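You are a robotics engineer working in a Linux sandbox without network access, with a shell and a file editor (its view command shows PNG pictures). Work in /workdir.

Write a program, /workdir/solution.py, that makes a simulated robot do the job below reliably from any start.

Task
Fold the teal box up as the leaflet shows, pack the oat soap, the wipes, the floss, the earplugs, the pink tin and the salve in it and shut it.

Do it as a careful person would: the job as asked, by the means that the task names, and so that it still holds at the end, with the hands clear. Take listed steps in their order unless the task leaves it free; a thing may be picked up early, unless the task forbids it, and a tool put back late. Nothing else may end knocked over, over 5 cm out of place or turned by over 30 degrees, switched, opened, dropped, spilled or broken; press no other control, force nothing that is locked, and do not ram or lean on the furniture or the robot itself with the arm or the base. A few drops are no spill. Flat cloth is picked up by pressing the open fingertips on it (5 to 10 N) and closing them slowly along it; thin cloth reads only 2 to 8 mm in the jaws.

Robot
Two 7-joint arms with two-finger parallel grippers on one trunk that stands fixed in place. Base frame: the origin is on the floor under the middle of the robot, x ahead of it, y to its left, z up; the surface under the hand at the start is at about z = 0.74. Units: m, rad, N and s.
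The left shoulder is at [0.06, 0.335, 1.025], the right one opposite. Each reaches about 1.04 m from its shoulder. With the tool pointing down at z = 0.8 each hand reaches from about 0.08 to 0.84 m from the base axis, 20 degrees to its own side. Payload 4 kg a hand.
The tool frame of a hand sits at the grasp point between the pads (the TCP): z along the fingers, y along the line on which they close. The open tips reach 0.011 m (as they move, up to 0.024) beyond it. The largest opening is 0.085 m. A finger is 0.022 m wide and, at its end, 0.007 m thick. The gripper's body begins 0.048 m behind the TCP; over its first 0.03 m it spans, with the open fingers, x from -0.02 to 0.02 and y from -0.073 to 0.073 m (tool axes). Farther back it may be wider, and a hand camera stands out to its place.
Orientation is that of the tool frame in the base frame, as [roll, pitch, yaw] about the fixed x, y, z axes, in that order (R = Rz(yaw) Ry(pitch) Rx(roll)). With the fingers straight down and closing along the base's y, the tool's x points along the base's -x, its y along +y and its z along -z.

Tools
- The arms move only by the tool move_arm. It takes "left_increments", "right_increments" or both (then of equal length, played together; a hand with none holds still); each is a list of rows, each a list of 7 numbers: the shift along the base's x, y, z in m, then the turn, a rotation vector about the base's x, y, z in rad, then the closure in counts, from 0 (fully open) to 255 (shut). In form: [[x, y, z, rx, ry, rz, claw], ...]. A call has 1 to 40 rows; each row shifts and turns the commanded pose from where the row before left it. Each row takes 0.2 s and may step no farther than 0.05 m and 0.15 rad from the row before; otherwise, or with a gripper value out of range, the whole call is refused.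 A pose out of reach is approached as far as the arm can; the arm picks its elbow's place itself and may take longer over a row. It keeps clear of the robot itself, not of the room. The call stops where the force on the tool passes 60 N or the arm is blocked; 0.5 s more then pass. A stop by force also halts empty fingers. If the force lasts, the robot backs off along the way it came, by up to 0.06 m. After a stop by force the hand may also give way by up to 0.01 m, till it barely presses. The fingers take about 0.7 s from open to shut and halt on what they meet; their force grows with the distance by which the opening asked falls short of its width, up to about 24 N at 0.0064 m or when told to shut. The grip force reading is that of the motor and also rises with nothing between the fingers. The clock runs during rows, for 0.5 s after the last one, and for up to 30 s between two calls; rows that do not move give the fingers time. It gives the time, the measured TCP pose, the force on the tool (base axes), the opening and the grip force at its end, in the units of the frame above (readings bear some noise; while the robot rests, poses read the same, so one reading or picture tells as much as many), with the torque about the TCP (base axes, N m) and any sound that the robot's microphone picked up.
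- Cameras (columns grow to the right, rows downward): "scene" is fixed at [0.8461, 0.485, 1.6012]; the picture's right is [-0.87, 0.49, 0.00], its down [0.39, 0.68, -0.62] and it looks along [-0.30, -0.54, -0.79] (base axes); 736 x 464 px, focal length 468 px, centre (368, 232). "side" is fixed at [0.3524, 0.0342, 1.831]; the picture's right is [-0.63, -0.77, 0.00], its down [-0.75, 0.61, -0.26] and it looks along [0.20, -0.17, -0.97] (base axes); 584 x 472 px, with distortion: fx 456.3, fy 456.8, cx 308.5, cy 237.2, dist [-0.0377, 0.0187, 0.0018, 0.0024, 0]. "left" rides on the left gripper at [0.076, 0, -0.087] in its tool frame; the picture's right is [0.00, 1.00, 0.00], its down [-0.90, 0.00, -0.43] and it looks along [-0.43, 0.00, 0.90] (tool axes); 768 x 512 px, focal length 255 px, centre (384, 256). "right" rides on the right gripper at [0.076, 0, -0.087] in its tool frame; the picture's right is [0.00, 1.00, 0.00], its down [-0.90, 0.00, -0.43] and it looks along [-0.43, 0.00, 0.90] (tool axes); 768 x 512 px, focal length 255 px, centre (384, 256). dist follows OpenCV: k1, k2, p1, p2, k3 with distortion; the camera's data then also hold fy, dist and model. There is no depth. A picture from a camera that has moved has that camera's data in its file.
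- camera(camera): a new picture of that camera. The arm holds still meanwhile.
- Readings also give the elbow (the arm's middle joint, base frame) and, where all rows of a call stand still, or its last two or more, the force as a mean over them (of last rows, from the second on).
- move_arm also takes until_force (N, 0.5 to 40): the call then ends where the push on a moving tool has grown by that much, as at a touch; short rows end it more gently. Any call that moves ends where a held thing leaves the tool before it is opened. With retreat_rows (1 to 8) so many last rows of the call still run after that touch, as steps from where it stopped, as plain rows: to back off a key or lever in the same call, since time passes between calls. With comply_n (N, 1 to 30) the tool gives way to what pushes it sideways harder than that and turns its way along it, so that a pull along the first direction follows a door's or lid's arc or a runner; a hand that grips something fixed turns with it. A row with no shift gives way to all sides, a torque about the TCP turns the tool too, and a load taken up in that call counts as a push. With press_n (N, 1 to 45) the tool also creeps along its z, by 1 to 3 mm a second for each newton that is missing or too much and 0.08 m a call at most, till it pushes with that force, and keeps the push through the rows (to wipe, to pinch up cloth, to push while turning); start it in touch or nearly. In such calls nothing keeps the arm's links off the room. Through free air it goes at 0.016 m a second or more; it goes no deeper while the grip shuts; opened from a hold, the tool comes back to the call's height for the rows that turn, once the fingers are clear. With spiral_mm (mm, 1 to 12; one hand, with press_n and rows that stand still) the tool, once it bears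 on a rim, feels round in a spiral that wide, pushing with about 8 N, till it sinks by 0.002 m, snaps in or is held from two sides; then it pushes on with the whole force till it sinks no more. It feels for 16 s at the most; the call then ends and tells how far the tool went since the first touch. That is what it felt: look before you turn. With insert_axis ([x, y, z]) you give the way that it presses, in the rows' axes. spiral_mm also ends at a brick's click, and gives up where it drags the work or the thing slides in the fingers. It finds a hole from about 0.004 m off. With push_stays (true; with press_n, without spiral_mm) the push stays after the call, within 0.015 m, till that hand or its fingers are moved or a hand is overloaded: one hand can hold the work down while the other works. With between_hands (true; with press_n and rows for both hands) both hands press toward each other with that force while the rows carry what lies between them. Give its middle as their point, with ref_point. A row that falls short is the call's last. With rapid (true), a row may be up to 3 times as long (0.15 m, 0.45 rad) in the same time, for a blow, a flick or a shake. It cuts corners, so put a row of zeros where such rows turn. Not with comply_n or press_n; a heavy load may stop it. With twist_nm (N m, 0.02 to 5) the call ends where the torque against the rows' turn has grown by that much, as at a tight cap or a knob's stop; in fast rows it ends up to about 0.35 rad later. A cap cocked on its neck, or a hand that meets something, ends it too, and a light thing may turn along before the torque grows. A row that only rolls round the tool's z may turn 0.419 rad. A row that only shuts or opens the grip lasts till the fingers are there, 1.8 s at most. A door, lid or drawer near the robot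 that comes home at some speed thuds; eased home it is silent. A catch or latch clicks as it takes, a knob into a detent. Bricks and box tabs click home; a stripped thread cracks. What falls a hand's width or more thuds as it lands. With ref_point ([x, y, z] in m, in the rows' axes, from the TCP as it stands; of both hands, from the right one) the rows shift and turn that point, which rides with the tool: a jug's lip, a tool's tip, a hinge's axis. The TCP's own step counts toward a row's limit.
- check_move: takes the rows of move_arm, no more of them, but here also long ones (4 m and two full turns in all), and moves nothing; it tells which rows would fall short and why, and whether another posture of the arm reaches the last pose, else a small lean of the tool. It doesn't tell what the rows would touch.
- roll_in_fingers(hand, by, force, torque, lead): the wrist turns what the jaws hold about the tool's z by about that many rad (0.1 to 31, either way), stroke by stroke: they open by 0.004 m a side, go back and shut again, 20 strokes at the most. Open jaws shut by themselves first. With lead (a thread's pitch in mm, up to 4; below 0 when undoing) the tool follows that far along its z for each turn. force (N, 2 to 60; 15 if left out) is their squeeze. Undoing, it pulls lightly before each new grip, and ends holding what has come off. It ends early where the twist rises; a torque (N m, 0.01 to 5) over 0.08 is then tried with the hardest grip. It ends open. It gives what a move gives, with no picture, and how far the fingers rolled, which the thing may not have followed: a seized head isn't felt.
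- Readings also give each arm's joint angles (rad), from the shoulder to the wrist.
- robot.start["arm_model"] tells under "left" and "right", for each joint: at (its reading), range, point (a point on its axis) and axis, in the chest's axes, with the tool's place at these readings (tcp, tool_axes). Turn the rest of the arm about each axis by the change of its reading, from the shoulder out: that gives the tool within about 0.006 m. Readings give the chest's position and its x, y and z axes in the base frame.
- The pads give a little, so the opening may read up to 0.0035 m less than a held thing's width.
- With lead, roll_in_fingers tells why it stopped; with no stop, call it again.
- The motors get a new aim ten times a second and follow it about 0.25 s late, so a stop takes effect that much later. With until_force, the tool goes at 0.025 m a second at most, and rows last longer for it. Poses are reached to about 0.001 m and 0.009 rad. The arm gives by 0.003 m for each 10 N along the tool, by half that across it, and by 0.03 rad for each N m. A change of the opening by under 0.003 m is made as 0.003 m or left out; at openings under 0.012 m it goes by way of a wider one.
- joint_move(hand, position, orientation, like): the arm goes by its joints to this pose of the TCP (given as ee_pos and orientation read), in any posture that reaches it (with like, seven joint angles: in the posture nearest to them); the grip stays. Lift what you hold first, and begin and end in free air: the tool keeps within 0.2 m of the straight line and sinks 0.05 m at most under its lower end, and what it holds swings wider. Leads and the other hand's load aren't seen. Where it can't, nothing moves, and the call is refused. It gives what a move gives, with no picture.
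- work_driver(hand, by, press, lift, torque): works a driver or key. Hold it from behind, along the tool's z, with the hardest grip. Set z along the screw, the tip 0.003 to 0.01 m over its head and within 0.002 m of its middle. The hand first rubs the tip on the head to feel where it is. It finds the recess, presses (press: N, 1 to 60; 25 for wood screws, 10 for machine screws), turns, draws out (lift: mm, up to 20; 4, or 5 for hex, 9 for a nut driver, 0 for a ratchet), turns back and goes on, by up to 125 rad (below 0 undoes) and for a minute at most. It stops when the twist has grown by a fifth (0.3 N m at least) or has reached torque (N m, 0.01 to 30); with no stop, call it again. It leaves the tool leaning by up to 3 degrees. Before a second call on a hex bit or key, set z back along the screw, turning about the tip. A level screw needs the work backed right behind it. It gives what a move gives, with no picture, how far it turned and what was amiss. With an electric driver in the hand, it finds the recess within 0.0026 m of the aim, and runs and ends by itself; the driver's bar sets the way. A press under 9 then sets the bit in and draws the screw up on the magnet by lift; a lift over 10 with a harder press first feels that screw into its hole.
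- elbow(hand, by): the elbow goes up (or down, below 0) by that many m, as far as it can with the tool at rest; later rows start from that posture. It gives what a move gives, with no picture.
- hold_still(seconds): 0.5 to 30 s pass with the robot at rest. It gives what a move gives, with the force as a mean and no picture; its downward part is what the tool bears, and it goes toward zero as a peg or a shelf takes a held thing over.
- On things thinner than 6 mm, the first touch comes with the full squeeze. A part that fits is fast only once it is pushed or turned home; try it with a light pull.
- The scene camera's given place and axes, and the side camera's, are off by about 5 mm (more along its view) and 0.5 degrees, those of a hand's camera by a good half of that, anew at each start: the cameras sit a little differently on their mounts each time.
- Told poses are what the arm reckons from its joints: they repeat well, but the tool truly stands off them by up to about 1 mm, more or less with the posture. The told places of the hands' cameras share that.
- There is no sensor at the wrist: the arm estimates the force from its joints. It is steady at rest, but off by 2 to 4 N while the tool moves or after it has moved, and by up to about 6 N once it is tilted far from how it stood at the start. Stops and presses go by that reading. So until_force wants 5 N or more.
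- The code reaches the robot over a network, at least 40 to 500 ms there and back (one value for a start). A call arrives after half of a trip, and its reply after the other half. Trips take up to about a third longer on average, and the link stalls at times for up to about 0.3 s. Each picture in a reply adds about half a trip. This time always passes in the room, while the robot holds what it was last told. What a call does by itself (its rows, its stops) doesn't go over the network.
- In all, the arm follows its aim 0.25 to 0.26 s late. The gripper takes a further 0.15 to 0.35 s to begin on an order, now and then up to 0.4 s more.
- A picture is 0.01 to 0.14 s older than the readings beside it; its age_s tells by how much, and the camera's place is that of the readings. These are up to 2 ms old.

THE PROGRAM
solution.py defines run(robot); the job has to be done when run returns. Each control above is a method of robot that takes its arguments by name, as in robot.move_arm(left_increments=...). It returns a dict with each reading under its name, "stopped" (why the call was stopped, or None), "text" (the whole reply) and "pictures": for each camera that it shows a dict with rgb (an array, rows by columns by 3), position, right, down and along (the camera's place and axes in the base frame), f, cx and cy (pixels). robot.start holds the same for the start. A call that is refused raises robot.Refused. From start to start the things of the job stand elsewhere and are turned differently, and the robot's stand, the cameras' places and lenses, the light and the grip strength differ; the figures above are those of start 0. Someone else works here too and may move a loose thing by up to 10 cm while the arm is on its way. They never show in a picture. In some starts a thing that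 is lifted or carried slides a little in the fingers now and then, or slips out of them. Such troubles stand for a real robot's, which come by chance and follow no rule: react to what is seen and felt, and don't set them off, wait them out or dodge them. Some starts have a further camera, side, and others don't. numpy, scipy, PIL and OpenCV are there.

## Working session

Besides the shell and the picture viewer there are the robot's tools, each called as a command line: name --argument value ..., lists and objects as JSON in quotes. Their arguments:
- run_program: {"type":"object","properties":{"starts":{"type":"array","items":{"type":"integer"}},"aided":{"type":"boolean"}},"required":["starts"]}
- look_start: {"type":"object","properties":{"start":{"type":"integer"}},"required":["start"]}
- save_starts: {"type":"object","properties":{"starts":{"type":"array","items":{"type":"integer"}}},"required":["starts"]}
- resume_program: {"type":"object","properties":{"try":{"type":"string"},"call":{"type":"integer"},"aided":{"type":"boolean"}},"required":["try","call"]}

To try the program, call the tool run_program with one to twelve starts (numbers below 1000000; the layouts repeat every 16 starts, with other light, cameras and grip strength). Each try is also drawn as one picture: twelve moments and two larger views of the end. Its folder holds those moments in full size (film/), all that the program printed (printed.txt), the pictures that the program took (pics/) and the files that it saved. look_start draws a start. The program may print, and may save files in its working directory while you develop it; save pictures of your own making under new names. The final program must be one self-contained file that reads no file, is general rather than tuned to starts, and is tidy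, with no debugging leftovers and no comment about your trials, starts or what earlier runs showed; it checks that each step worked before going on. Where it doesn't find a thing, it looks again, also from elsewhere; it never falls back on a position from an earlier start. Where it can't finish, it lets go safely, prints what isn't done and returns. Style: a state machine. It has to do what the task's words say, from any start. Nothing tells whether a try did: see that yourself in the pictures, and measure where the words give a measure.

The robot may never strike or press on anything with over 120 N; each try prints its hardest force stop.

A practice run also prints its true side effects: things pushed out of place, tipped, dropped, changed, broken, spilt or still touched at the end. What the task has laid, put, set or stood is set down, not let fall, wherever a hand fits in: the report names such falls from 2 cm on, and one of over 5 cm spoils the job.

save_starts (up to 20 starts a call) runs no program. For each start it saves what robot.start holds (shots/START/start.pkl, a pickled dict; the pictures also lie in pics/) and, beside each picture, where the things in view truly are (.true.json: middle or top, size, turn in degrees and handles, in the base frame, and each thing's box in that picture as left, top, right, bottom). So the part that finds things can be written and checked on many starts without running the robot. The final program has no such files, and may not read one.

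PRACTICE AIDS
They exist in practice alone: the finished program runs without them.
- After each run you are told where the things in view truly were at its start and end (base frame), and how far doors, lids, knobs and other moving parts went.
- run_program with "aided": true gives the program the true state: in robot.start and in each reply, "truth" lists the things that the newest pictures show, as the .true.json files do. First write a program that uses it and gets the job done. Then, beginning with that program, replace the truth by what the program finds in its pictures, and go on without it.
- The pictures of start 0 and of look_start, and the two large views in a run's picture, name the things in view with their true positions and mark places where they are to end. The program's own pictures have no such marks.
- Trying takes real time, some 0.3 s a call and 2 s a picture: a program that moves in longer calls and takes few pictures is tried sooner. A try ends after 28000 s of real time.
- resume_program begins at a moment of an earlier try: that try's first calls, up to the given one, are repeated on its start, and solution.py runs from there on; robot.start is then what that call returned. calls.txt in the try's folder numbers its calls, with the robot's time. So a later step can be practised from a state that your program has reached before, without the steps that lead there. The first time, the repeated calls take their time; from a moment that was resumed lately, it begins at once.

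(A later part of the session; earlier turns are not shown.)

```bash
cd /workdir && cat src/a_head.py src/b_motion.py src/f_fold.py src/y_dev.py e8h.py mk.sh
```

```text
"""Folds a postal box from its flat blank, packs six small things in it and shuts it."""
from dataclasses import dataclass, replace

import cv2
import numpy as np
from scipy.optimize import least_squares
from scipy.spatial.transform import Rotation

UP = np.array([0.0, 0.0, 1.0])
HANDS = ("left", "right")


class Trouble(Exception):
    """A step could not be done."""


def cos(degrees):
    return np.cos(np.radians(degrees))


def sin(degrees):
    return np.sin(np.radians(degrees))


def unit(vector):
    return np.asarray(vector, float) / np.linalg.norm(vector)


# ---------------------------------------------------------------- motion

MAX_GAP = 0.085
FINGER_HALF_WIDTH, FINGER_THICKNESS = 0.011, 0.004


@dataclass(frozen=True)
class Frame:
    """A frame on the table top. Its y lies to the left of its x (mirror 1) or to the right (mirror -1)."""
    origin: np.ndarray
    yaw: float
    mirror: int

    @property
    def axes(self):
        c, s = cos(self.yaw), sin(self.yaw)
        return np.array([[c, -s * self.mirror, 0], [s, c * self.mirror, 0], [0, 0, 1]])

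    def to_base(self, points):
        return self.origin + np.asarray(points, float) @ self.axes.T

    def from_base(self, points):
        return (np.asarray(points, float) - self.origin) @ self.axes


@dataclass(frozen=True)
class Grip:
    """A hand's pose in a Frame whose x points to the robot.

    x, y: the middle between the fingertips; z: the height of their lowest corner.
    spin: the hand's turn in degrees; its camera is on the robot's side at 0 and on the other hand's at 90.
    lean_x, lean_y: how far the top of the hand leans toward x and y, in degrees.
    push_x, push_y, push_z: the force that the fingers are to exert there.
    """
    x: float
    y: float
    z: float
    spin: float = 180.0
    lean_x: float = 0.0
    lean_y: float = 0.0
    gap: float = 0.0
    push_x: float = 0.0
    push_y: float = 0.0
    push_z: float = 0.0

    @property
    def push(self):
        return np.array([self.push_x, self.push_y, self.push_z])

    def pushing(self, x=0.0, y=0.0, z=0.0):
        return replace(self, push_x=x, push_y=y, push_z=z)

    def but(self, **changes):
        return replace(self, **changes)

    def moved(self, x=0.0, y=0.0, z=0.0):
        return replace(self, x=self.x + x, y=self.y + y, z=self.z + z)


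def tip_reach(gap):
    """How far the fingertips reach beyond the tool's centre at this opening."""
    link = 0.0571
    return 0.011 + link * (np.sqrt(1 - (gap / 2 / link - 0.103) ** 2) - 0.7673)


def tool_pose(hand, frame, grip):
    """The tool's place and rotation matrix for a Grip."""
    turn = grip.spin if hand == "left" else -grip.spin
    flat = Rotation.from_euler("z", frame.yaw + turn, degrees=True) * Rotation.from_euler("x", np.pi)
    lean = frame.axes @ np.radians([grip.lean_x, grip.lean_y, 0])
    axes = (Rotation.from_rotvec(np.cross(UP, lean)) * flat).as_matrix()
    corner = abs(axes[2, 0]) * FINGER_HALF_WIDTH + abs(axes[2, 1]) * (grip.gap / 2 + FINGER_THICKNESS)
    tips = frame.to_base([grip.x, grip.y, grip.z + corner])
    return tips - axes[:, 2] * tip_reach(grip.gap), axes


class Arms:
    """Keeps the commanded pose of both hands and turns paths of Grips into rows."""

    def __init__(self, robot):
        self.robot = robot
        self.reading = robot.start
        self.aim = {hand: self.pose(hand) for hand in HANDS}
        self.gap = {hand: min(self.opening(hand), MAX_GAP) for hand in HANDS}
        self.push = {hand: np.zeros(3) for hand in HANDS}
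        self.sag = {hand: np.zeros(3) for hand in HANDS}
        self.model = robot.start["arm_model"]

    def pose(self, hand):
        turn = Rotation.from_euler("xyz", self.reading[hand + "_orientation"])
        return np.array(self.reading[hand + "_ee_pos"]), turn.as_matrix()

    def opening(self, hand):
        return self.reading[hand + "_finger_gap"]

    def force(self, hand):
        return np.array(self.reading[hand + "_wrist_force"])

    def lag(self, hand):
        """How far the tool stands off the place where it is meant to be."""
        return self.pose(hand)[0] - self.aim[hand][0] + self.sag[hand]

    def compliance(self, hand):
        """The matrix by which the tool gives way to a force, in the arm's present posture."""
        model = self.model[hand]
        turn, shift, joints = np.eye(3), np.zeros(3), []
        for axis, point, angle in zip(model["axis"], model["point"],
                                      np.subtract(self.reading[hand + "_joint angles"], model["at"])):
            axis, point = turn @ unit(axis), turn @ point + shift
            joints.append((axis, point))
            step = Rotation.from_rotvec(axis * angle).as_matrix()
            turn, shift = step @ turn, step @ (shift - point) + point
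        levers = np.array([np.cross(axis, turn @ model["tcp"] + shift - point) for axis, point in joints])
        along = self.pose(hand)[1][:, 2]
        return 1e-3 * levers.T @ levers + 2e-4 * np.eye(3) + 0.8e-4 * np.outer(along, along)

    def grip(self, hand, frame):
        """The commanded pose as a Grip in this frame."""
        place, axes = self.aim[hand]
        tilt = np.cross(UP, -axes[:, 2])
        tilt *= np.arccos(np.clip(-axes[2, 2], -1, 1)) / max(np.linalg.norm(tilt), 1e-9)
        camera = Rotation.from_rotvec(-tilt).apply(axes[:, 0])
        turn = np.degrees(np.arctan2(camera[1], camera[0])) - frame.yaw
        spin = ((turn if hand == "left" else -turn) + 30) % 360 - 30
        lean = np.degrees(np.cross(tilt, UP) @ frame.axes)
        grip = Grip(0, 0, 0, spin, lean[0], lean[1], self.gap[hand], *self.push[hand] @ frame.axes)
        return grip.moved(*(place - self.sag[hand] - tool_pose(hand, frame, grip)[0]) @ frame.axes)

    def move(self, frame, paths, step=0.04, **options):
        """Plays paths ({hand: [Grip, ...]}) together, at most step metres a row. True if it ran through."""
        here = {hand: self.grip(hand, frame) for hand in paths}
        give = {hand: self.compliance(hand) for hand in paths}
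        poses = {hand: [] for hand in paths}
        for index in range(max(map(len, paths.values()))):
            there = {hand: path[min(index, len(path) - 1)] for hand, path in paths.items()}
            ends = {hand: np.array([list(vars(g[hand]).values()) for g in (here, there)]) for hand in paths}
            count = 1
            for first, last in ends.values():
                change = np.abs(last - first)
                angle = change[3] + np.hypot(change[4], change[5])
                count = max(count, np.linalg.norm(change[:3]) / step + np.linalg.norm(change[7:]) / 15, angle / 7.5)
            for share in np.linspace(0, 1, int(np.ceil(count)) + 1)[1:]:
                for hand, (first, last) in ends.items():
                    grip = Grip(*(first + share * (last - first)))
                    push = frame.axes @ grip.push
                    poses[hand].append((*tool_pose(hand, frame, grip), grip.gap, push, give[hand] @ push))
            here = there
        while any(poses.values()):
            if not self.send({hand: part[:40] for hand, part in poses.items()}, options):
                return False
            poses = {hand: part[40:] for hand, part in poses.items()}
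        return True

    def send(self, poses, options):
        rows = {}
        for hand, part in poses.items():
            rows[hand + "_increments"] = []
            for place, axes, gap, push, sag in part:
                place = place + sag
                turn = Rotation.from_matrix(axes @ self.aim[hand][1].T).as_rotvec()
                closure = np.clip(255 * (1 - gap / MAX_GAP), 0, 255)
                rows[hand + "_increments"].append([float(v) for v in (*(place - self.aim[hand][0]), *turn, closure)])
                self.aim[hand], self.gap[hand], self.push[hand], self.sag[hand] = (place, axes), gap, push, sag
        self.reading = self.robot.move_arm(**rows, **options)
        fell_short = bool(self.reading["stopped"]) or "out of reach" in self.reading["text"]
        if fell_short:
            for hand in HANDS if self.reading["stopped"] else poses:
                self.resume(hand)
        return not fell_short

    def resume(self, hand):
        """Takes the place where the hand stands as its commanded one."""
        self.aim[hand], self.push[hand], self.sag[hand] = self.pose(hand), np.zeros(3), np.zeros(3)

    def picture(self, camera):
        return self.robot.camera(camera=camera)["pictures"][camera]

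# ---------------------------------------------------------------- folding

CARD = 0.003
SIDE_X, WALL_HEIGHT = 0.0914, 0.0532
EAR_Y = 0.0734
FRONT_Y, RIM_WIDTH, INNER_HEIGHT = -0.0768, 0.0069, 0.0521
BACK_Y, LID_Y, FLAP_Y = 0.0765, 0.1297, 0.2725
FLAP_LENGTH = 0.0448
WING_X, WING_LENGTH = 0.087, 0.0438
CLEAR_HEIGHT = 0.10
HOLDING_FORCE = 38


@dataclass(frozen=True)
class Crease:
    """A point of a crease, the direction in which its flap lies when flat, and the flap's length."""
    x: float
    y: float
    out_x: int
    out_y: int
    length: float

    def finger(self, out, up):
        """The shut fingers, with their narrow side this far out from the crease and their tips this far up."""
        out += FINGER_HALF_WIDTH
        return Grip(self.x + self.out_x * out, self.y + self.out_y * out, up, 180 if self.out_x else 270)

    def way(self, angle):
        """The direction from the crease to the flap's edge."""
        return np.array([self.out_x * cos(angle), self.out_y * cos(angle), sin(angle)])

    def on_edge(self, angle, squeeze, lift):
        grip = self.finger(self.length * cos(angle), self.length * sin(angle))
        return grip.pushing(*(lift * self.way(angle + 90) - squeeze * self.way(angle)))

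    def behind(self, angle, radius):
        """The fingertips against the flap's outer face."""
        return self.finger(radius * cos(angle) + CARD / 2 * sin(angle), radius * sin(angle) + CARD / 2 * (1 - cos(angle)))


def on_inner_wall(wall, rim, inner, along, off):
    """y and z of a point off the inner wall's outer face, given the angles of the three creases that carry it."""
    lengths = np.array([WALL_HEIGHT, RIM_WIDTH, along, off])
    angles = np.cumsum([wall, rim, inner, -90])
    return FRONT_Y - lengths @ cos(angles), CARD / 2 + lengths @ sin(angles)


def on_lid(wall, lid, along, off):
    """y and z of a point off the lid's outer face, given the angles of the two creases that carry it."""
    lengths = np.array([WALL_HEIGHT, along, off])
    angles = np.cumsum([wall, lid, -90])
    return BACK_Y + lengths @ cos(angles), CARD / 2 + lengths @ sin(angles)


def on_flap(wall, lid, flap, along, off):
    """y and z of a point off the lid flap's outer face, given the angles of the three creases that carry it."""
    lengths = np.array([WALL_HEIGHT, FLAP_Y - LID_Y, along, off])
    angles = np.cumsum([wall, lid, flap, -90])
    return BACK_Y + lengths @ cos(angles), CARD / 2 + lengths @ sin(angles)


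def corner_at(y, z, lean):
    """The shut fingers, leaning along y, with the upper corner of their tips at this place."""
    return Grip(0, y + np.sign(lean) * FINGER_HALF_WIDTH * cos(lean),
                max(z - 2 * FINGER_HALF_WIDTH * abs(sin(lean)), 0.002), 270, lean_y=lean)


class Folder:
    """Folds the blank. One hand works on the side of its front wall, the other on the side of its lid."""

    def __init__(self, arms, frame):
        self.arms, self.frame = arms, frame
        self.front, self.back = HANDS[::frame.mirror]

    def other(self, hand):
        return self.back if hand == self.front else self.front

    def side_of(self, hand):
        return -1 if hand == self.front else 1

    def grip(self, hand):
        return self.arms.grip(hand, self.frame)

    def force(self, hand):
        return self.arms.force(hand) @ self.frame.axes

    def move(self, paths, **options):
        if not self.arms.move(self.frame, paths, **options):
            raise Trouble("a hand was stopped on its way")

    def go(self, hand, *path, **options):
        self.move({hand: list(path)}, **options)

    def over(self, hand, grip, height=CLEAR_HEIGHT):
        """The path that rises from where the hand is and ends above a grip."""
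        here = self.grip(hand).pushing()
        return [here, here.but(z=max(here.z, height)), grip.pushing().but(z=max(grip.z, height))]

    def stand_by(self, hand):
        self.go(hand, *self.over(hand, Grip(0, self.side_of(hand) * 0.25, 0.15, self.grip(hand).spin)))

    def hold(self, hand, y, z=CARD, spin=180, lean=30):
        """Presses the card on the table at its middle line, leaning away from the other hand."""
        grip = Grip(0, y, z, spin, lean_y=self.side_of(hand) * lean)
        self.go(hand, *self.over(hand, grip), grip.moved(z=0.003))
        self.go(hand, grip, grip.pushing(z=-HOLDING_FORCE))
        self.log('hold', hand)
        if self.force(hand)[2] < HOLDING_FORCE / 2:
            raise Trouble("the holding hand does not bear on the card")

    def raise_flap(self, hand, crease, angle, first_squeeze=16):
        """Lifts a flat flap by pressing on its cut edge and carrying that round the crease."""
        holder = self.other(hand)
        holding = self.grip(holder)
        for extra in (0, 3, 6):
            squeeze = 16 + extra
            bracing = holding.pushing(crease.out_x * squeeze / 2, crease.out_y * squeeze / 2, -HOLDING_FORCE)
            beside = crease.finger(crease.length + 0.007, 0)
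            self.go(hand, *self.over(hand, beside), beside.moved(z=0.008), beside.pushing(z=-2))
            start = [crease.on_edge(0, 0, -2), crease.on_edge(0, first_squeeze + extra, -2),
                     crease.on_edge(5, first_squeeze + extra, 3)]
            arc = [crease.on_edge(a, squeeze, 3) for a in (10, 15, 20, 26, 33, 40)]
            self.move({hand: start + arc, holder: [holding, bracing]})
            carried = self.force(hand) @ crease.way(40) > 6
            self.log('arc40', hand)
            if carried:
                self.go(hand, *[crease.on_edge(a, squeeze - 3, 3) for a in np.linspace(48, angle, int(angle / 12))])
            self.log('arc', hand)
            off = crease.finger((crease.length + 0.008) * cos(angle), (crease.length + 0.008) * sin(angle))
            self.move({hand: [off, crease.finger(crease.length + 0.015, off.z + 0.005)], holder: [holding]})
            if carried:
                return
        raise Trouble("a flap slips off the fingers")

    def fold_over(self, hand, crease, angle, force):
        """Gets under a raised flap, presses it over to an angle and lets it spring back."""
        length, radius = crease.length, crease.length - 0.012
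        under = [crease.behind(a, length).moved(z=-0.012) for a in (28, 35, 45, 55, 65, 75, 90)]
        across = [crease.behind(a, radius).pushing(*3 * crease.way(a + 90)) for a in (100, 115, 130)]
        self.go(hand, crease.finger(length + 0.012, 0.008), *under, *across)
        pressed = crease.behind(angle, radius).pushing(*force * crease.way(angle + 90))
        self.go(hand, pressed, step=0.005)
        self.log('over', hand)
        back = [crease.behind(a, radius + 0.004) for a in np.arange(angle - 18, 60, -20)]
        self.go(hand, *back, crease.finger(0.035, 0.035))

    def fold_side(self, x_sign):
        crease = Crease(x_sign * SIDE_X, -0.04, x_sign, 0, WALL_HEIGHT)
        self.raise_flap(self.front, crease, 65)
        self.fold_over(self.front, crease, 155, 23)

    def fold_ear(self, hand, x_sign, angle):
        """Sweeps an ear round its crease with the fingertips, low down so that the side wall keeps its slope."""
        y_sign = self.side_of(hand)

        def sweep(turn):
            x = SIDE_X + 0.006 - 0.044 * sin(turn) + (FINGER_HALF_WIDTH + CARD / 2) * cos(turn)
            y = EAR_Y + 0.044 * cos(turn) + (FINGER_THICKNESS + CARD / 2) * sin(turn)
            return Grip(x_sign * x, y_sign * y, 0.022, lean_y=y_sign * 25)

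        outside = sweep(0).but(x=x_sign * 0.155, y=y_sign * 0.11)
        self.go(hand, *self.over(hand, outside), outside, outside)
        self.go(hand, *[sweep(turn) for turn in np.linspace(0, angle, 13)])
        self.log('ear', hand)
        self.go(hand, *[sweep(turn) for turn in np.linspace(angle, 55, 5)], sweep(55).but(z=CLEAR_HEIGHT))


    def raise_front_wall(self):
        """Sets the creases of the inner wall and of the front wall, which then stand half open."""
        hand = self.front
        self.raise_flap(hand, Crease(0, FRONT_Y - WALL_HEIGHT - RIM_WIDTH, 0, -1, INNER_HEIGHT), 100, first_squeeze=9)

        def pushing(wall):
            y, z = on_inner_wall(wall, 8, 57, 0.018, CARD / 2)
            lean = np.interp(wall, (30, 92), (30, 10))
            return Grip(0, y - FINGER_HALF_WIDTH * cos(lean), max(z - 2 * FINGER_HALF_WIDTH * sin(lean), 0.002), 270,
                        lean_y=-lean)

        outside = pushing(0).moved(y=-0.03)
        self.go(hand, outside.moved(y=-0.02, z=0.08), outside.moved(y=-0.02, z=0.03), outside)
        self.go(hand, *[pushing(wall) for wall in np.linspace(0, 90, 13)])
        self.log('wall', hand)
        self.go(hand, pushing(75), pushing(60), pushing(45).moved(y=-0.01), pushing(45).moved(y=-0.03))



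import pickle,glob,os,copy
np.set_printoptions(precision=4,suppress=True,linewidth=200)
_log=open('log.txt','w')
def print(*a,**k): _log.write(' '.join(map(str,a))+'\n'); _log.flush()
class Spy:
    """dev wrapper: logs, and saves the program's state after each call so that a try can be resumed"""
    def __init__(s,robot):
        s.robot=robot; s.start=robot.start; s.Refused=robot.Refused; s.last=robot.start; s.n=0; s.keep=lambda:None; s.saved=None
        s.f=open('states.pkl','wb')
        if s.start['clock']>0:
            key=s.key(s.start); best=9e9
            for f in sorted(glob.glob('/workdir/runs/*/states.pkl'),key=os.path.getmtime)[-40:]:
                with open(f,'rb') as h:
                    try:
                        while True:
                            k,n,st=pickle.load(h)
                            if len(k)!=len(key): continue
                            d=np.abs(np.subtract(k,key))@[.01,1,1,1,1,1,1]
                            if d<=best+1e-6: best=d; s.saved=pickle.loads(st); s.n=n; src=f
                    except (EOFError,pickle.UnpicklingError): pass
            print('resumed',src,s.n,best)
            s.start['arm_model']=s.saved['model']
    def key(s,r): return (r['clock'],*r['left_ee_pos'],*r['right_ee_pos'])
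    def save(s):
        if 'clock' in s.last: pickle.dump((s.key(s.last),s.n,pickle.dumps(s.keep())),s.f); s.f.flush()
    def __getattr__(s,k):
        f=getattr(s.robot,k)
        def g(**kw):
            r=f(**kw); s.n+=1
            if k!='check_move': s.last=r; s.save()
            for l in r['text'].split('\n'):
                if l and not l.startswith(('left_','right_','chest','clock','left joints','right joints','taken')): print('  >>',s.n,k,l)
            if r.get('stopped'): print('  STOP',r['stopped'])
            return r
        return g
    def truth(s): return {t['name'].replace('teal box ',''):t for t in s.last.get('truth',[])}
    def ang(s):
        t=s.truth(); b=t.get('teal box',{})
        return f"{b.get('centre')} {b.get('yaw')} {b.get('tilt')} "+' '.join(f"{''.join(w[0] for w in n.split())}={v['now']:.0f}" for n,v in sorted(t.items()) if 'now' in v and abs(v['now'])>1)
    def frame(s):
        t=s.truth()['teal box']; y=t['yaw']%360; o=np.array([*t['centre'][:2],.74])
        return Frame(o,y,1) if 90<y<270 else Frame(o,(y+180)%360,-1)
def setup(robot):
    robot=Spy(robot); A=Arms(robot)
    if robot.saved:
        for k in ('aim','gap','push','sag'): setattr(A,k,robot.saved[k])
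    robot.keep=lambda:{k:getattr(A,k) for k in ('aim','gap','push','sag','model')}
    return robot,A
def variant():
    for i in range(100):
        try: os.mkdir(f'/workdir/v/var{i}'); return i
        except FileExistsError: pass
def measured(A,h,B):
    """measured pose as a Grip"""
    keep=A.aim[h],A.sag[h]; A.aim[h],A.sag[h]=A.pose(h),np.zeros(3); g=A.grip(h,B); A.aim[h],A.sag[h]=keep; return g
def begin(robot):
    robot,A=setup(robot); A.picture('scene'); B=robot.frame() if not robot.saved else Frame(*robot.saved['frame'])
    J=Folder(A,B)
    keep=robot.keep; robot.keep=lambda:{**keep(),'frame':(J.frame.origin,J.frame.yaw,J.frame.mirror)}
    def log(m,h): print(m,robot.n,round(A.reading['clock']),'err',(A.lag(h)@B.axes*1000).round(1),'F',(A.force(h)@B.axes).round(1),'gap',A.opening(h),robot.ang())
    J.log=log
    return robot,A,J,J.front,J.back,log
def run(robot):
    a=begin(robot)
    try: body(*a)
    except Trouble as e: print('TROUBLE',e); a[-1]('F',a[3]); a[-1]('L',a[4])
    a[0].save()
#!/bin/bash
# dev build: ./mk.sh experiment.py
cd /workdir; rm -rf v/var*; cat src/[a-x]_*.py src/y_dev.py "$@" > solution.py; python3 -c "import ast;ast.parse(open('solution.py').read())"
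```

```bash
cd /workdir && for f in e14 e15 e16 e17 e18; do echo "#### $f"; cat $f.py; done; cat vis.py tr.py mock.py m.py sc.py ll
```

```text
#### e14
def roll(robot,A,J,F,L,log):
    def at(th,p1,p2,gap,lean,d=.034):
        p=np.array(on_inner_wall(th,p1,p2,d,.0035))
        m=p-(gap/2+.002)*np.array([cos(lean),sin(lean)])
        return Grip(0,m[0],m[1]-(gap/2+.004)*sin(lean),180,0,-lean,gap)
    g=at(45,3,42,0,25).moved(y=-.025)
    J.go(F,g,g); log('behind',F); A.picture('scene')
    for a in [(45,3,42,0,25),(60,6,50,0,15),(75,9,60,0,5),(85,12,68,.02,0),(88,15,80,.04,0),(88,20,92,.045,0),(88,35,95,.042,0),(90,50,95,.034,0),(90,70,90,.026,0)]:
        J.go(F,at(*a),step=.01); log(str(a),F)
        if a[1] in (15,50): A.picture(F); A.picture('scene')
        if J.force(F)[2]>18: return
    g=Grip(0,-.0733,.02,gap=.014)
    J.go(F,g,g,g,step=.005); log('pinch',F)
    g=g.but(gap=.0)
    J.go(F,g,g,g,step=.005); log('pinch',F)
    J.go(F,g.but(gap=.04)); J.go(F,g.but(gap=.04,z=.1)); log('free',F)
    A.picture(F); A.picture('scene')
def body(robot,A,J,F,L,log):
    if not robot.saved:
        J.move({F:[Grip(0.0,-.2,.2)],L:[Grip(0.0,.25,.2)]})
        J.hold(L,.02)
        for sx in (1,-1): J.fold_side(sx); log('side',F)
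        J.move({L:J.over(L,Grip(0,.2,.12)),F:[J.grip(F).but(z=.1)]})
        J.hold(F,-.02); A.picture('scene')
        for sx in (1,-1): J.fold_ear(L,sx,168); log('eardone',L)
        J.stand_by(F); J.hold(L,.02); A.picture('scene')
    if robot.n<35:
        for sx in (1,-1): J.fold_ear(F,sx,165); log('eardone',F)
        J.raise_front_wall(); log('raised',F)
        for sx in (1,-1):
            c=Crease(sx*SIDE_X,-.04,sx,0,WALL_HEIGHT); g=c.finger(.03,.035)
            J.go(F,*J.over(F,g,.11),g,c.finger(0,.035)); log('erect',F); J.go(F,g,step=.005); log('erected',F)
        J.go(F,*J.over(F,Grip(0,-.16,.11),.11))
    g=Grip(0,.078,.062,270,gap=.085)
    J.go(L,*J.over(L,g),g); log('above',L); A.picture(L); A.picture('scene')
    for gap,z,f in ((.085,.055,0),(.078,.050,0),(.070,.0455,0),(.070,.0455,-10)):
        J.go(L,g.but(gap=gap,z=z,push_z=f),step=.003); log(f'ears {gap} {z}',L)
    A.picture(L); A.picture('scene')
    roll(robot,A,J,F,L,log)
#### e15
def body(robot,A,J,F,L,log):
    log('start',F)
    X=-.025
    J.go(L,J.grip(L).pushing(z=-18),step=.003); log('L more',L)
    def at(th,p1,p2,gap,lean,d=.034):
        p=np.array(on_inner_wall(th,p1,p2,d,.0035))
        m=p-(gap/2+.002)*np.array([cos(lean),sin(lean)])
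        return Grip(X,m[0],m[1]-(gap/2+.004)*sin(lean),180,-8,-lean,gap)
    g=at(45,3,42,0,25).moved(y=-.025)
    J.go(F,g,g)
    J.go(F,*[at(*a) for a in [(45,3,42,0,25),(60,6,50,0,15),(75,9,60,0,5),(85,12,68,.02,0),(88,15,80,.04,0)]],step=.01); log('up',F)
    J.go(F,*[at(*a) for a in [(88,20,92,.045,0),(88,30,100,.042,0),(90,30,115,.036,0)]],step=.005); log('over',F)
    g=Grip(X,-.0660,.016,180,-8,gap=.028)
    J.go(F,g,step=.005); log('low',F)
    g=g.but(gap=0,y=-.0715,z=.013)
    J.go(F,g,g,g,step=.005); log('pinch',F)
    g=g.but(y=-.0735,z=.011,push_z=-18)
    J.go(F,g,g,step=.002); log('down',F)
    p=Grip(.06,-.0735,.068,270,15)
    J.go(L,J.grip(L).pushing(),J.grip(L).pushing().but(z=.085),Grip(.06,.0,.085,270,15),p.but(z=.085),p); log('L above',L)
    J.go(L,p.but(z=.058,push_z=-8),step=.003); log('L touch',L)
    g=g.but(gap=.011,push_z=0)
    J.go(F,g,g); log('relax',F); A.picture(F); A.picture('scene')
    for f in (15,25,35,45,52):
        J.go(L,p.but(z=.0562,push_z=-f),step=.003); log(f'press {f}',L)
    J.go(F,g.but(gap=.03)); log('F open',F)
    J.go(L,p.but(z=.06),p.but(z=.1)); log('L up',L)
    J.go(F,g.but(gap=.03,z=.1)); log('free',F)
    A.picture(F); A.picture('scene')
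#### e16
def body(robot,A,J,F,L,log):
    log('start',F); g=J.grip(F); p=J.grip(L).pushing().but(z=.0562); print(g.gap,g.push_z)
    if g.gap>0:
        J.go(L,p.but(push_z=-30),step=.003); log('press',L)
        g=g.but(gap=0); J.go(F,g,g,g); log('pinch',F)
        J.go(F,g.but(push_z=-20),step=.002); log('drag',F)
    for f in (25,35,45):
        J.go(L,p.but(push_z=-f),step=.003); log(f'press {f}',L)
    J.go(F,g.but(push_z=-35),step=.002); log('drag',F)
    g=g.pushing(); J.go(F,g)
    J.go(F,g.but(gap=.03),g.but(gap=.03)); log('F open',F)
    J.go(L,p.but(z=.06),p.but(z=.1)); log('L up',L)
    J.go(F,g.but(gap=.03,z=.1)); log('free',F)
    A.picture(F); A.picture('scene')
#### e17
def body(robot,A,J,F,L,log):
    log('start',F)
    J.stand_by(L); J.go(L,Grip(0,.36,.12))
    J.hold(F,.18); A.picture('scene')
    for sx in (1,-1):
        c=Crease(sx*WING_X,.235,sx,0,WING_LENGTH)
        J.raise_flap(L,c,65); J.fold_over(L,c,176,6); log('wing',L)
    J.raise_flap(L,Crease(0,FLAP_Y,0,1,FLAP_LENGTH),100); log('flap',L)
    J.go(L,Grip(0,.36,.08,270)); A.picture('scene')
    J.hold(F,.01,spin=270,lean=20); A.picture('scene')
    def p(w): return corner_at(*on_flap(w,min(w/2,11),56,.018,CARD/2),np.interp(w,(20,70),(30,15)))
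    o=p(0).moved(y=.03)
    J.go(L,o.moved(z=.03),o)
    for ws in ((0,3,6,10,15),(20,26,33,40),(48,56,64,72,80,86)):
        J.go(L,*[p(w) for w in ws]); log(f'back {ws[-1]}',L)
    A.picture('scene')
    J.go(L,*[p(w) for w in (75,60,45,35)],p(35).moved(y=.04)); log('done',L); A.picture('scene'); A.picture(F)
#### e18
def body(robot,A,J,F,L,log):
    def lg(m,h): A.picture('scene'); log(m,h)
    rim=corner_at(-.0783+.006*cos(40),.0562+.006*sin(40),-40)
    J.go(F,*J.over(F,rim.moved(y=-.005)),rim.moved(y=-.005,z=.006)); J.go(F,rim,rim.pushing(0,7,-24),step=.004); lg('rim',F)
    def p(w,l): return corner_at(*on_lid(w,l,np.interp(w+l,(45,105,140,155),(.072,.080,.081,.078)),CARD/2),np.interp(w+l,(45,105),(58,38)))
    o=p(38,5).moved(y=.02,z=-.01)
    J.go(L,o.moved(y=.11,z=.05),o.moved(y=.08),o)
    J.go(L,*[p(*a) for a in ((38,5),(48,8),(58,11),(68,13),(78,15),(88,17))]); lg('up',L)
    J.go(L,*[p(90,l) for l in (24,31,38,45,52,59,65)]); lg('lid65',L); log('F',F)
    def astride(l,f,r=.024):
        a=np.array(on_lid(90,l,FLAP_Y-LID_Y-r,CARD/2)); b=np.array(on_flap(90,l,f,r,CARD/2))
        gap=np.linalg.norm(a-b); lean=np.degrees(np.arctan2(*(a-b)[::-1])); y,z=(a+b)/2
        return Grip(0,y,z-(gap/2+FINGER_THICKNESS)*abs(sin(lean)),lean_y=-lean,gap=gap)
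    a=astride(65,51)
    J.go(F,rim,rim.moved(y=-.004),rim.moved(y=-.01),step=.002); lg('F off',L)
    J.go(F,rim.moved(y=-.05,z=.02),Grip(0,-.14,.13,lean_y=-15,gap=a.gap),a.moved(z=.025),a); lg('F touch',F)
    J.go(F,astride(67,53),step=.01); lg('F takes',F)
    stop=corner_at(BACK_Y+CARD/2,.046,15)
    h=J.grip(L)
    J.go(L,h.moved(y=.01,z=.015),h.but(y=.11,z=.09),stop.moved(y=.025,z=.02),stop.moved(y=.02),stop); lg('stop',L)
    J.move({F:[astride(*a) for a in ((66,64),(65,75),(64,86),(64,96),(64,105),(65,112))],L:[stop.pushing(y=-k) for k in (1,2,3,4)]},step=.01); lg('bent',F); log('L',L)
    J.go(F,astride(69,112),astride(74,110),astride(79,102),step=.005); lg('in',F); A.picture(F)
    def top(l,lean,gap=.03):
        y,z=on_lid(90,l,FLAP_Y-LID_Y-.024,CARD/2)
        return Grip(0,y-gap/2*cos(lean),z-gap/2*sin(lean)-(gap/2+FINGER_THICKNESS)*abs(sin(lean)),lean_y=-lean,gap=gap)
    J.move({F:[top(79,20),top(80,8),top(82,-3)],L:[stop]},step=.005); lg('let',F)
    J.go(F,top(90,-3),top(90,-3).pushing(z=-8),step=.004); lg('shut',F)
    g=top(90,-3)
    J.move({F:[g,g.but(z=.12),g.but(y=-.2,z=.15)],L:[stop.moved(y=.02),stop.moved(y=.03,z=.1),stop.moved(y=.1,z=.1)]}); lg('free',F)
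    robot.hold_still(seconds=5); lg('later',F); A.picture(F); A.picture(L)
import json,cv2,numpy as np
def load(path):
    c=json.load(open(path+'.json'))
    c={k:(np.array(v) if isinstance(v,list) else v) for k,v in c.items()}
    c['bgr']=cv2.imread(path+'.png'); c['rgb']=c['bgr'][...,::-1].copy()
    return c
def ray(c,u,v):
    d=c['along']+c['right']*(u-c['cx'])/c['f']+c['down']*(v-c['cy'])/c.get('fy',c['f'])
    return d/np.linalg.norm(d)
def onz(c,u,v,z):
    d=ray(c,u,v); return c['position']+d*(z-c['position'][2])/d[2]
def tri(*obs):
    A=np.zeros((3,3));b=np.zeros(3)
    for c,u,v in obs:
        d=ray(c,u,v);M=np.eye(3)-np.outer(d,d);A+=M;b+=M@c['position']
    return np.linalg.solve(A,b)
def proj(c,P):
    q=np.asarray(P)-c['position']; z=q@c['along']
    x=(q@c['right'])/z; y=(q@c['down'])/z
    if 'dist' in c:
        k1,k2,p1,p2,k3=c['dist']; r=x*x+y*y; s=1+k1*r+k2*r*r+k3*r**3
        x,y=x*s+2*p1*x*y+p2*(r+2*x*x), y*s+p1*(r+2*y*y)+2*p2*x*y
    return np.stack([c['cx']+c['f']*x,c['cy']+c.get('fy',c['f'])*y],-1)
def rect(c,o,ex,ey,xr,yr,res):
    X,Y=np.meshgrid(np.arange(*xr,res),np.arange(*yr,res))
    P=np.asarray(o)+X[...,None]*np.asarray(ex)+Y[...,None]*np.asarray(ey)
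    uv=proj(c,P).astype(np.float32)
    return cv2.remap(c['bgr'],uv[...,0],uv[...,1],cv2.INTER_CUBIC)
import json,glob
def truth(i):
    d={}
    for f in sorted(glob.glob(f'shots/{i}/pics/*.true.json')):
        for t in json.load(open(f))['things']:
            d.setdefault(t['name'],t)
    return d
if __name__=='__main__':
  for i in range(16):
    d=truth(i)
    print(i,' | '.join(f"{n[:6]} {t['centre'][0]:.2f},{t['centre'][1]:.2f} {t['yaw']:.0f}" for n,t in d.items() if 'size' in t and 'centre' in t), d['teal box']['centre'][2], d['teal box']['size'], d.get('teal box inside',{}).get('size'))
  names=set()
  for i in range(16):
    for n,t in truth(i).items(): names.add((n,str(t.get('size'))))
  for n in sorted(names): print(n)
import pickle,numpy as np,os,sys,json,glob
from scipy.spatial.transform import Rotation as R
os.makedirs('/tmp/mock',exist_ok=True); src=open('/workdir/solution.py').read(); os.chdir('/tmp/mock')
class Robot:
    class Refused(Exception): pass
    def __init__(s):
        s.start=pickle.load(open('/workdir/shots/13/start.pkl','rb')); s.r=dict(s.start)
        s.start['truth']=[dict(name='teal box',centre=[.581,.1,.741],yaw=-177,tilt=0)]; s.r['truth']=s.start['truth']; s.r['text']=''; s.r['stopped']=None
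    def move_arm(s,**k):
        s.r=dict(s.r); n=set()
        for h in ('left','right'):
            rows=k.get(h+'_increments')
            if rows is None: continue
            assert 1<=len(rows)<=40; n.add(len(rows))
            p=np.array(s.r[h+'_ee_pos']); o=R.from_euler('xyz',s.r[h+'_orientation'])
            for r in rows:
                assert np.linalg.norm(r[:3])<=.05 and np.linalg.norm(r[3:6])<=.15 and 0<=r[6]<=255,r
                p=p+r[:3]; o=R.from_rotvec(r[3:6])*o
                d=np.linalg.norm(p-o.as_matrix()[:,2]*.3095-[.06,.335 if h=='left' else -.335,1.025])
                if d>.73: print('MOCK reach',h,round(d,3),p.round(3))
            s.r[h+'_ee_pos']=list(p); s.r[h+'_orientation']=list(o.as_euler('xyz')); s.r[h+'_finger_gap']=.085*(1-r[6]/255)
        assert len(n)==1
        s.r['clock']+=.5+.2*max(n); return s.r
    def camera(s,camera): return s.r
    def hold_still(s,seconds): return s.r
g={'__name__':'<run_path>'}; exec(compile(src,'solution.py','exec'),g)
g['Arms'].force=lambda self,h:-self.push[h]
g['run'](Robot()); print('mock ok',open('log.txt').read()[-200:])
import sys,glob,cv2,numpy as np
# m.py RUN [pattern|indices] : montage of program's pictures
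run=sorted(glob.glob(f'runs/{int(sys.argv[1]):03d}_*'))[int(sys.argv[4]) if len(sys.argv)>4 else 0]
fs=[f for f in sorted(glob.glob(run+'/pics/*.png'),key=lambda f:int(f.split('/')[-1].split('_')[0])) if not f.split('/')[-1].startswith('000')]
sel=sys.argv[2] if len(sys.argv)>2 else ':'
if ':' in sel: fs=eval(f'fs[{sel}]')
elif sel[0].isalpha(): fs=[f for f in fs if sel in f]
else: fs=[fs[int(i)] for i in sel.split(',')]
nc=int(sys.argv[3]) if len(sys.argv)>3 else 2
w=min(768,1536//nc); h=w*2//3
ims=[]
for f in fs:
    im=cv2.imread(f); k=min(w/im.shape[1],h/im.shape[0]); im=cv2.resize(im,None,fx=k,fy=k,interpolation=cv2.INTER_AREA)
    o=np.zeros((h,w,3),np.uint8); o[:im.shape[0],:im.shape[1]]=im[:h,:w]; cv2.putText(o,f.split('/')[-1][:-4],(4,16),0,.5,(0,0,255),2); ims.append(o)
while len(ims)%nc: ims.append(ims[0]*0)
cv2.imwrite('v/a.png',np.vstack([np.hstack(ims[i:i+nc]) for i in range(0,len(ims),nc)]))
print(len(fs))
import cv2,glob,numpy as np,sys
# sc.py RUN n cam x0 x1 y0 y1 ncols : crops of the last n pictures
a=sys.argv; run=sorted(glob.glob(f'runs/{int(a[1]):03d}_*'))[0]; n=int(a[2]); cam=a[3]; x0,x1,y0,y1,nc=map(int,a[4:9])
fs=sorted(glob.glob(f'{run}/pics/*{cam}.png'),key=lambda f:int(f.split('/')[-1].split('_')[0]))[-n:]
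k=1500/nc/(x1-x0)
ims=[cv2.resize(cv2.imread(f)[y0:y1,x0:x1],None,fx=k,fy=k,interpolation=cv2.INTER_CUBIC if k>1 else cv2.INTER_AREA) for f in fs]
while len(ims)%nc: ims.append(ims[0]*0)
cv2.imwrite('v/a.png',np.vstack([np.hstack(ims[i:i+nc]) for i in range(0,len(ims),nc)]))
#!/bin/bash
cd /workdir; n=${1:-$(ls runs|tail -1|cut -c1-3)}; for d in runs/${n}_*; do echo == $d; sed "s/  */ /g; s/\[ /[/g" $d/log.txt | cut -c1-200; done
```

```bash
cd /workdir && for n in 033 034 038; do echo "### $n"; ./ll $n | cut -c1-260; done
```

```text
### 033
== runs/033_start13
resumed /workdir/runs/031_start13/states.pkl 67 0.0004999999999999449
start 68 178 err [3.2 -0.1 2.7] F [3. -0.8 21.3] gap 0.0092 [0.579, 0.1, 0.742] -176.0 0 fw=90 iw=120 lbe=92 lfe=90 ls=92 rfe=90 rs=92 wt=60
0.0 -18.0
press 25 69 180 err [1.6 0.8 1.6] F [1.6 2.4 25.8] gap 0.0 [0.579, 0.1, 0.742] -176.0 1 fw=90 iw=119 lbe=92 lfe=90 ls=92 rfe=90 rs=92 wt=60
press 35 70 181 err [1.4 0.9 0.7] F [2.4 2.5 35.7] gap 0.0 [0.579, 0.1, 0.742] -176.0 1 fw=90 iw=114 lbe=92 lfe=90 ls=92 rfe=90 rs=92 wt=66
press 45 71 182 err [1.6 1. 0.4] F [2.1 2. 43.5] gap 0.0 [0.579, 0.1, 0.742] -176.0 0 fw=90 iw=112 lbe=92 lfe=90 ls=92 rfe=90 rs=92 wt=68
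drag 72 184 err [3.4 -0.6 1.5] F [1.8 -1.2 34.6] gap 0.0095 [0.579, 0.1, 0.742] -176.0 0 fw=90 iw=109 lbe=92 lfe=90 ls=92 rfe=90 rs=92 wt=71
 >> 73 move_arm heard: click, click
F open 74 188 err [3.1 0.1 -0.1] F [1.1 -1.5 -0.9] gap 0.0304 [0.579, 0.1, 0.743] -176.0 1 fw=90 iw=87 lbe=92 lfe=90 ls=91 rfe=90 rs=91 wt=93
L up 75 190 err [0.1 0.3 0.1] F [0.2 0.4 -0.4] gap 0.0 [0.579, 0.1, 0.742] -176.0 0 fw=90 iw=87 lbe=92 lfe=90 ls=91 rfe=90 rs=91 wt=92
free 76 191 err [2.8 -0.8 -0.1] F [1. -2.3 -1.4] gap 0.0304 [0.579, 0.1, 0.742] -176.0 0 fw=90 iw=87 lfe=90 ls=91 rbe=91 rfe=90 rs=91 wt=92
### 034
== runs/034_start13
resumed /workdir/runs/033_start13/states.pkl 76 0.012300000000000052
start 77 192 err [2.4 -0.1 -0.8] F [1. -2.6 -0.8] gap 0.0304 [0.579, 0.1, 0.742] -176.0 0 fw=90 iw=87 lbe=92 ls=91 rbe=91 rfe=90 rs=91 wt=92
hold 81 205 err [3.4 -0.1 -2. ] F [4.4 0.6 33.7] gap 0.0 [0.579, 0.1, 0.742] -176.0 0 lbe=92 rbe=91 rs=91
arc40 84 212 err [1.4 0.4 -0.9] F [15.7 -0.3 4.8] gap 0.0 [0.579, 0.1, 0.742] -176.0 0 lbe=92 rbe=91 rlw=36 rs=91
arc 85 213 err [2.5 0.1 0.2] F [10.4 -1.3 11. ] gap 0.0 [0.579, 0.1, 0.742] -176.0 0 lbe=92 rbe=91 rlw=62 rs=91
over 88 221 err [0.7 0.7 1.4] F [4.4 0.6 9.5] gap 0.0 [0.579, 0.1, 0.742] -176.0 0 lbe=92 rbe=91 rlw=172 rs=91
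wing 89 223 err [-0.4 0.5 -0.2] F [0.8 0.6 -0.9] gap 0.0 [0.579, 0.1, 0.742] -176.0 0 lbe=92 rbe=91 rlw=90 rs=91
arc40 91 230 err [-1.9 3.2 -2.5] F [-15.6 2. 6.4] gap 0.0 [0.579, 0.1, 0.742] -177.0 0 lbe=92 llw=34 rbe=91 rlw=90 rs=91
arc 92 232 err [5. 2. -10.5] F [-2.9 -0.3 0.9] gap 0.0 [0.579, 0.1, 0.742] -177.0 0 lbe=92 llw=72 rbe=91 rlw=90 rs=91
over 95 239 err [-2. 1.9 1.5] F [-3.4 1.2 7.6] gap 0.0 [0.579, 0.1, 0.742] -177.0 0 lbe=92 llw=172 rbe=91 rlw=90 rs=91
wing 96 242 err [-1.1 1.6 0.4] F [1. 0.2 -0.2] gap 0.0 [0.579, 0.1, 0.742] -177.0 0 lbe=92 llw=90 rbe=91 rlw=90 rs=91
arc40 98 250 err [-0.9 2. -1.6] F [-0.2 15.7 6.1] gap 0.0 [0.579, 0.1, 0.742] -177.0 0 lbe=92 llw=90 lf=37 rbe=91 rlw=90 rs=91
arc 99 252 err [2.1 2. -8.5] F [-0.7 3.9 0.9] gap 0.0 [0.579, 0.1, 0.742] -177.0 0 lbe=92 llw=90 lf=102 rbe=91 rlw=90 rs=91
flap 100 254 err [-1. 0.5 -0.6] F [1.1 0. -0.4] gap 0.0 [0.579, 0.1, 0.742] -177.0 0 lbe=92 llw=90 lf=51 rbe=91 rlw=90 rs=91
hold 104 263 err [3.5 0.1 -1. ] F [2.6 -0.1 35.5] gap 0.0 [0.579, 0.1, 0.741] -177.0 0 fw=90 iw=87 lbe=92 ls=91 rbe=91 rfe=90 rs=91 wt=92
back 15 107 268 err [-0.5 1. -1.4] F [0.3 3. -0.7] gap 0.0 [0.579, 0.1, 0.741] -177.0 0 fw=90 iw=87 lbe=92 ls=91 lf=58 rbe=91 rs=91 wt=92
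back 40 108 269 err [-0.9 1.2 -0.8] F [0.4 1.8 -0.2] gap 0.0 [0.579, 0.1, 0.741] -177.0 0 fw=90 iw=87 lbe=92 ls=91 lf=63 rbe=91 rs=91 wt=92
back 86 109 272 err [-0.3 0.8 -0.6] F [2.3 1.5 0.9] gap 0.0 [0.579, 0.1, 0.741] -177.0 0 bw=82 fw=90 iw=87 ls=91 lf=69 rbe=91 rs=91 wt=92
done 111 275 err [-0.7 0.8 -0.6] F [1.5 -0.5 -0.6] gap 0.0 [0.579, 0.1, 0.741] -177.0 0 fw=90 iw=87 lbe=92 ls=91 lf=51 rbe=91 rs=91 wt=92
### 038
== runs/038_start13
resumed /workdir/runs/034_start13/states.pkl 111 0.010799999999999954
rim 115 281 err [2.9 2.4 -1.5] F [3.2 -3.8 19. ] gap 0.0 [0.579, 0.1, 0.741] -177.0 0 fw=90 iw=88 llw=90 ls=91 lf=51 rs=91 wt=92
up 118 288 err [-1.4 3.4 -0.9] F [1.7 1.8 0.1] gap 0.0 [0.579, 0.099, 0.742] -177.0 0 bw=90 fw=90 iw=88 llw=90 l=11 lf=51 rlw=90 wt=92
lid65 120 290 err [-1. 1.4 1.7] F [1.5 1. 4.8] gap 0.0 [0.579, 0.099, 0.741] -177.0 0 bw=90 fw=90 iw=88 llw=90 l=68 lf=51 rlw=90 wt=92
F 120 290 err [3. 2.2 -1.9] F [3.6 -3.7 17.4] gap 0.0 [0.579, 0.099, 0.741] -177.0 0 bw=90 fw=90 iw=88 llw=90 l=68 lf=51 rlw=90 wt=92
F off 122 293 err [-1.1 2.5 -0.7] F [1.4 0.1 2.6] gap 0.0 [0.579, 0.099, 0.741] -177.0 0 bw=90 fw=90 iw=88 lbe=92 llw=90 l=70 lf=44 wt=92
F touch 124 299 err [2.9 1. 0.1] F [0.9 1.4 0.2] gap 0.0449 [0.579, 0.1, 0.741] -177.0 0 bw=90 fw=90 iw=88 lbe=92 llw=90 l=69 lf=44 wt=92
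F takes 126 301 err [3.2 1.3 0.6] F [0.9 1.2 -0.8] gap 0.0449 [0.579, 0.1, 0.741] -177.0 0 bw=90 fw=90 iw=88 lbe=92 llw=90 l=69 lf=44 wt=92
stop 128 305 err [-0.9 1.9 -0.2] F [1. 0.3 0.2] gap 0.0 [0.579, 0.099, 0.741] -177.0 0 bw=90 fw=90 iw=88 lbe=92 l=67 lf=49 rbe=91 wt=92
bent 130 308 err [2.6 -0.7 1.4] F [2.5 -3.4 1.4] gap 0.0296 [0.579, 0.101, 0.741] -177.0 0 bw=86 fw=90 iw=88 lbe=92 l=69 lf=100 rbe=91 wt=91
L 130 308 err [-0.8 1.8 -0.6] F [0.8 4.4 1. ] gap 0.0 [0.579, 0.101, 0.741] -177.0 0 bw=86 fw=90 iw=88 lbe=92 l=69 lf=100 rbe=91 wt=91
in 132 312 err [3.1 -0.1 0.6] F [2.8 -3.9 0.8] gap 0.0328 [0.579, 0.102, 0.742] -177.0 0 bw=87 fw=90 iw=88 lbe=91 l=82 lf=96 rbe=91 wt=91
let 135 315 err [3.1 0.7 0.7] F [2.4 0.7 0.9] gap 0.0296 [0.579, 0.104, 0.741] -176.0 0 bw=87 fw=90 iw=88 lbe=90 l=84 lf=92 rbe=90 wt=91
shut 137 318 err [3.4 0.2 -2.1] F [1.3 1.9 6.1] gap 0.0296 [0.579, 0.105, 0.741] -176.0 0 bw=88 fw=90 iw=89 lbe=90 l=94 lf=86 rbe=90 wt=90
free 139 321 err [3. 0.1 0.5] F [1.7 0. -0.9] gap 0.0296 [0.579, 0.105, 0.741] -176.0 0 bw=88 fw=90 iw=89 lbe=90 l=94 lf=86 rbe=90 wt=90
later 141 321 err [3. 0.1 0.5] F [1.7 0. -0.9] gap 0.0296 [0.579, 0.105, 0.741] -176.0 0 bw=88 fw=90 iw=89 lbe=90 l=94 lf=86 rbe=90 wt=90
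```

```bash
cd /workdir && python3 - <<'E'
import cv2,numpy as np,glob
ims=[]
for i in range(16):
    im=cv2.imread(f'shots/{i}/pics/000_scene.png'); im=cv2.resize(im,(480,303),interpolation=cv2.INTER_AREA); cv2.putText(im,str(i),(5,20),0,.7,(0,0,255),2); ims.append(im)
cv2.imwrite('v/a.png',np.vstack([np.hstack(ims[i:i+4]) for i in range(0,16,4)]))
E
python3 tr.py | cut -c1-250; ls shots/0/pics shots/1/pics; cat shots/0/pics/000_left.json
```

```text
0 teal b 0.53,0.05 168 | oat so 0.66,0.29 105 | wipes 0.77,0.17 94 | floss 0.53,0.34 -18 | earplu 0.72,-0.45 -140 | pink t 0.69,-0.18 90 | salve 0.45,-0.31 -8 0.741 [0.183, 0.153, 0.003] [0.156, 0.116]
1 teal b 0.48,-0.01 22 | oat so 0.33,0.40 115 | wipes 0.53,0.46 96 | floss 0.49,0.35 -109 | earplu 0.53,-0.40 -104 | pink t 0.57,-0.28 -78 | salve 0.38,-0.27 119 0.741 [0.183, 0.153, 0.003] [0.156, 0.116]
2 teal b 0.49,-0.00 146 | oat so 0.57,0.32 -86 | wipes 0.47,0.26 -157 | floss 0.58,0.23 -76 | earplu 0.59,-0.23 125 | pink t 0.68,-0.44 -91 | salve 0.52,-0.37 19 0.741 [0.183, 0.153, 0.003] [0.156, 0.116]
3 teal b 0.60,0.13 -172 | oat so 0.43,0.33 9 | wipes 0.72,0.38 -82 | floss 0.64,0.49 -78 | earplu 0.66,-0.25 0 | pink t 0.55,-0.39 -15 | salve 0.54,-0.28 -142 0.741 [0.183, 0.153, 0.003] [0.156, 0.116]
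4 teal b 0.54,0.04 20 | oat so 0.54,0.44 -64 | wipes 0.63,0.33 6 | floss 0.73,0.11 58 | earplu 0.69,-0.29 -141 | pink t 0.57,-0.28 -2 | salve 0.48,-0.30 -134 0.741 [0.183, 0.153, 0.003] [0.156, 0.116]
5 teal b 0.55,0.19 -166 | oat so 0.44,0.42 141 | wipes 0.75,0.29 -126 | floss 0.60,0.54 107 | earplu 0.47,-0.19 179 | pink t 0.72,-0.15 168 | salve 0.59,-0.41 70 0.741 [0.183, 0.153, 0.003] [0.156, 0.116]
6 teal b 0.55,0.10 -175 | oat so 0.52,0.39 80 | wipes 0.44,0.41 -79 | floss 0.67,0.51 134 | earplu 0.73,-0.17 -146 | pink t 0.45,-0.34 17 | salve 0.62,-0.32 -49 0.741 [0.183, 0.153, 0.003] [0.156, 0.116]
7 teal b 0.54,0.00 159 | oat so 0.55,0.42 107 | wipes 0.54,0.27 -50 | floss 0.60,0.35 76 | earplu 0.57,-0.41 -106 | pink t 0.60,-0.32 158 | salve 0.71,-0.18 -9 0.741 [0.183, 0.153, 0.003] [0.156, 0.116]
8 teal b 0.48,0.20 149 | oat so 0.56,0.44 -121 | wipes 0.73,0.23 -37 | floss 0.65,0.53 64 | earplu 0.59,-0.22 131 | pink t 0.45,-0.32 -134 | salve 0.48,-0.15 68 0.741 [0.183, 0.153, 0.003] [0.156, 0.116]
9 teal b 0.57,0.12 168 | oat so 0.45,0.34 69 | wipes 0.56,0.38 175 | floss 0.75,0.29 -9 | earplu 0.57,-0.30 -171 | pink t 0.73,-0.07 136 | salve 0.64,-0.20 77 0.741 [0.183, 0.153, 0.003] [0.156, 0.116]
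10 teal b 0.58,0.05 -171 | oat so 0.50,0.41 177 | wipes 0.43,0.27 -118 | floss 0.62,0.30 -176 | earplu 0.57,-0.32 106 | pink t 0.75,-0.26 -148 | salve 0.46,-0.34 165 0.741 [0.183, 0.153, 0.003] [0.156, 0.116]
11 teal b 0.55,0.14 169 | oat so 0.58,0.39 -61 | wipes 0.68,0.42 105 | floss 0.49,0.48 98 | earplu 0.72,-0.15 -82 | pink t 0.72,-0.29 131 | salve 0.71,-0.38 -178 0.741 [0.183, 0.153, 0.003] [0.156, 0.116]
12 teal b 0.64,-0.01 173 | oat so 0.47,0.29 62 | wipes 0.65,0.39 -54 | floss 0.51,0.18 122 | earplu 0.55,-0.38 7 | pink t 0.83,-0.14 23 | salve 0.65,-0.38 -78 0.741 [0.183, 0.153, 0.003] [0.156, 0.116]
13 teal b 0.58,0.10 -177 | oat so 0.48,0.49 178 | wipes 0.79,0.37 -132 | floss 0.66,0.41 49 | earplu 0.59,-0.31 154 | pink t 0.46,-0.23 -106 | salve 0.70,-0.25 -96 0.741 [0.183, 0.153, 0.003] [0.156, 0.116]
14 teal b 0.47,-0.01 -150 | oat so 0.64,0.35 -51 | wipes 0.47,0.31 16 | floss 0.61,0.17 116 | earplu 0.48,-0.46 -105 | pink t 0.42,-0.53 -180 | salve 0.59,-0.42 -117 0.741 [0.183, 0.153, 0.003] [0.156, 0.116]
15 teal b 0.47,0.05 142 | oat so 0.42,0.37 -177 | wipes 0.67,0.33 -123 | floss 0.52,0.46 -120 | earplu 0.48,-0.38 -57 | pink t 0.56,-0.27 -12 | salve 0.65,-0.12 70 0.741 [0.183, 0.153, 0.003] [0.156, 0.116]
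('earplugs', '[0.044, 0.032, 0.02]')
('floss', '[0.04, 0.034, 0.017]')
('oat soap', '[0.056, 0.036, 0.02]')
('pink tin', '[0.042, 0.042, 0.018]')
('salve', '[0.034, 0.034, 0.018]')
('teal box', '[0.183, 0.153, 0.003]')
('teal box back wall', 'None')
('teal box front wall', 'None')
('teal box inner wall', 'None')
('teal box inside', '[0.156, 0.116]')
('teal box left back ear', 'None')
('teal box left front ear', 'None')
('teal box left lid wing', 'None')
('teal box lid', 'None')
('teal box lid flap', 'None')
('teal box right back ear', 'None')
('teal box right front ear', 'None')
('teal box right lid wing', 'None')
('teal box right side', 'None')
('teal box wall top', 'None')
('wipes', '[0.052, 0.038, 0.018]')
shots/0/pics:
000_left.json
000_left.png
000_left.true.json
000_right.json
000_right.png
000_right.true.json
000_scene.json
000_scene.png
000_scene.true.json
000_side.json
000_side.png
000_side.true.json

shots/1/pics:
000_left.json
000_left.png
000_left.true.json
000_right.json
000_right.png
000_right.true.json
000_scene.json
000_scene.png
000_scene.true.json
000_side.json
000_side.png
000_side.true.json
{"position": [0.4371, 0.1797, 1.0979], "right": [-0.0022, 1.0, -0.0012], "down": [0.9027, 0.0025, 0.4303], "along": [0.4304, -0.0001, -0.9027], "f": 255.0, "cx": 384.0, "cy": 256.0, "age_s": 0.1}
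```

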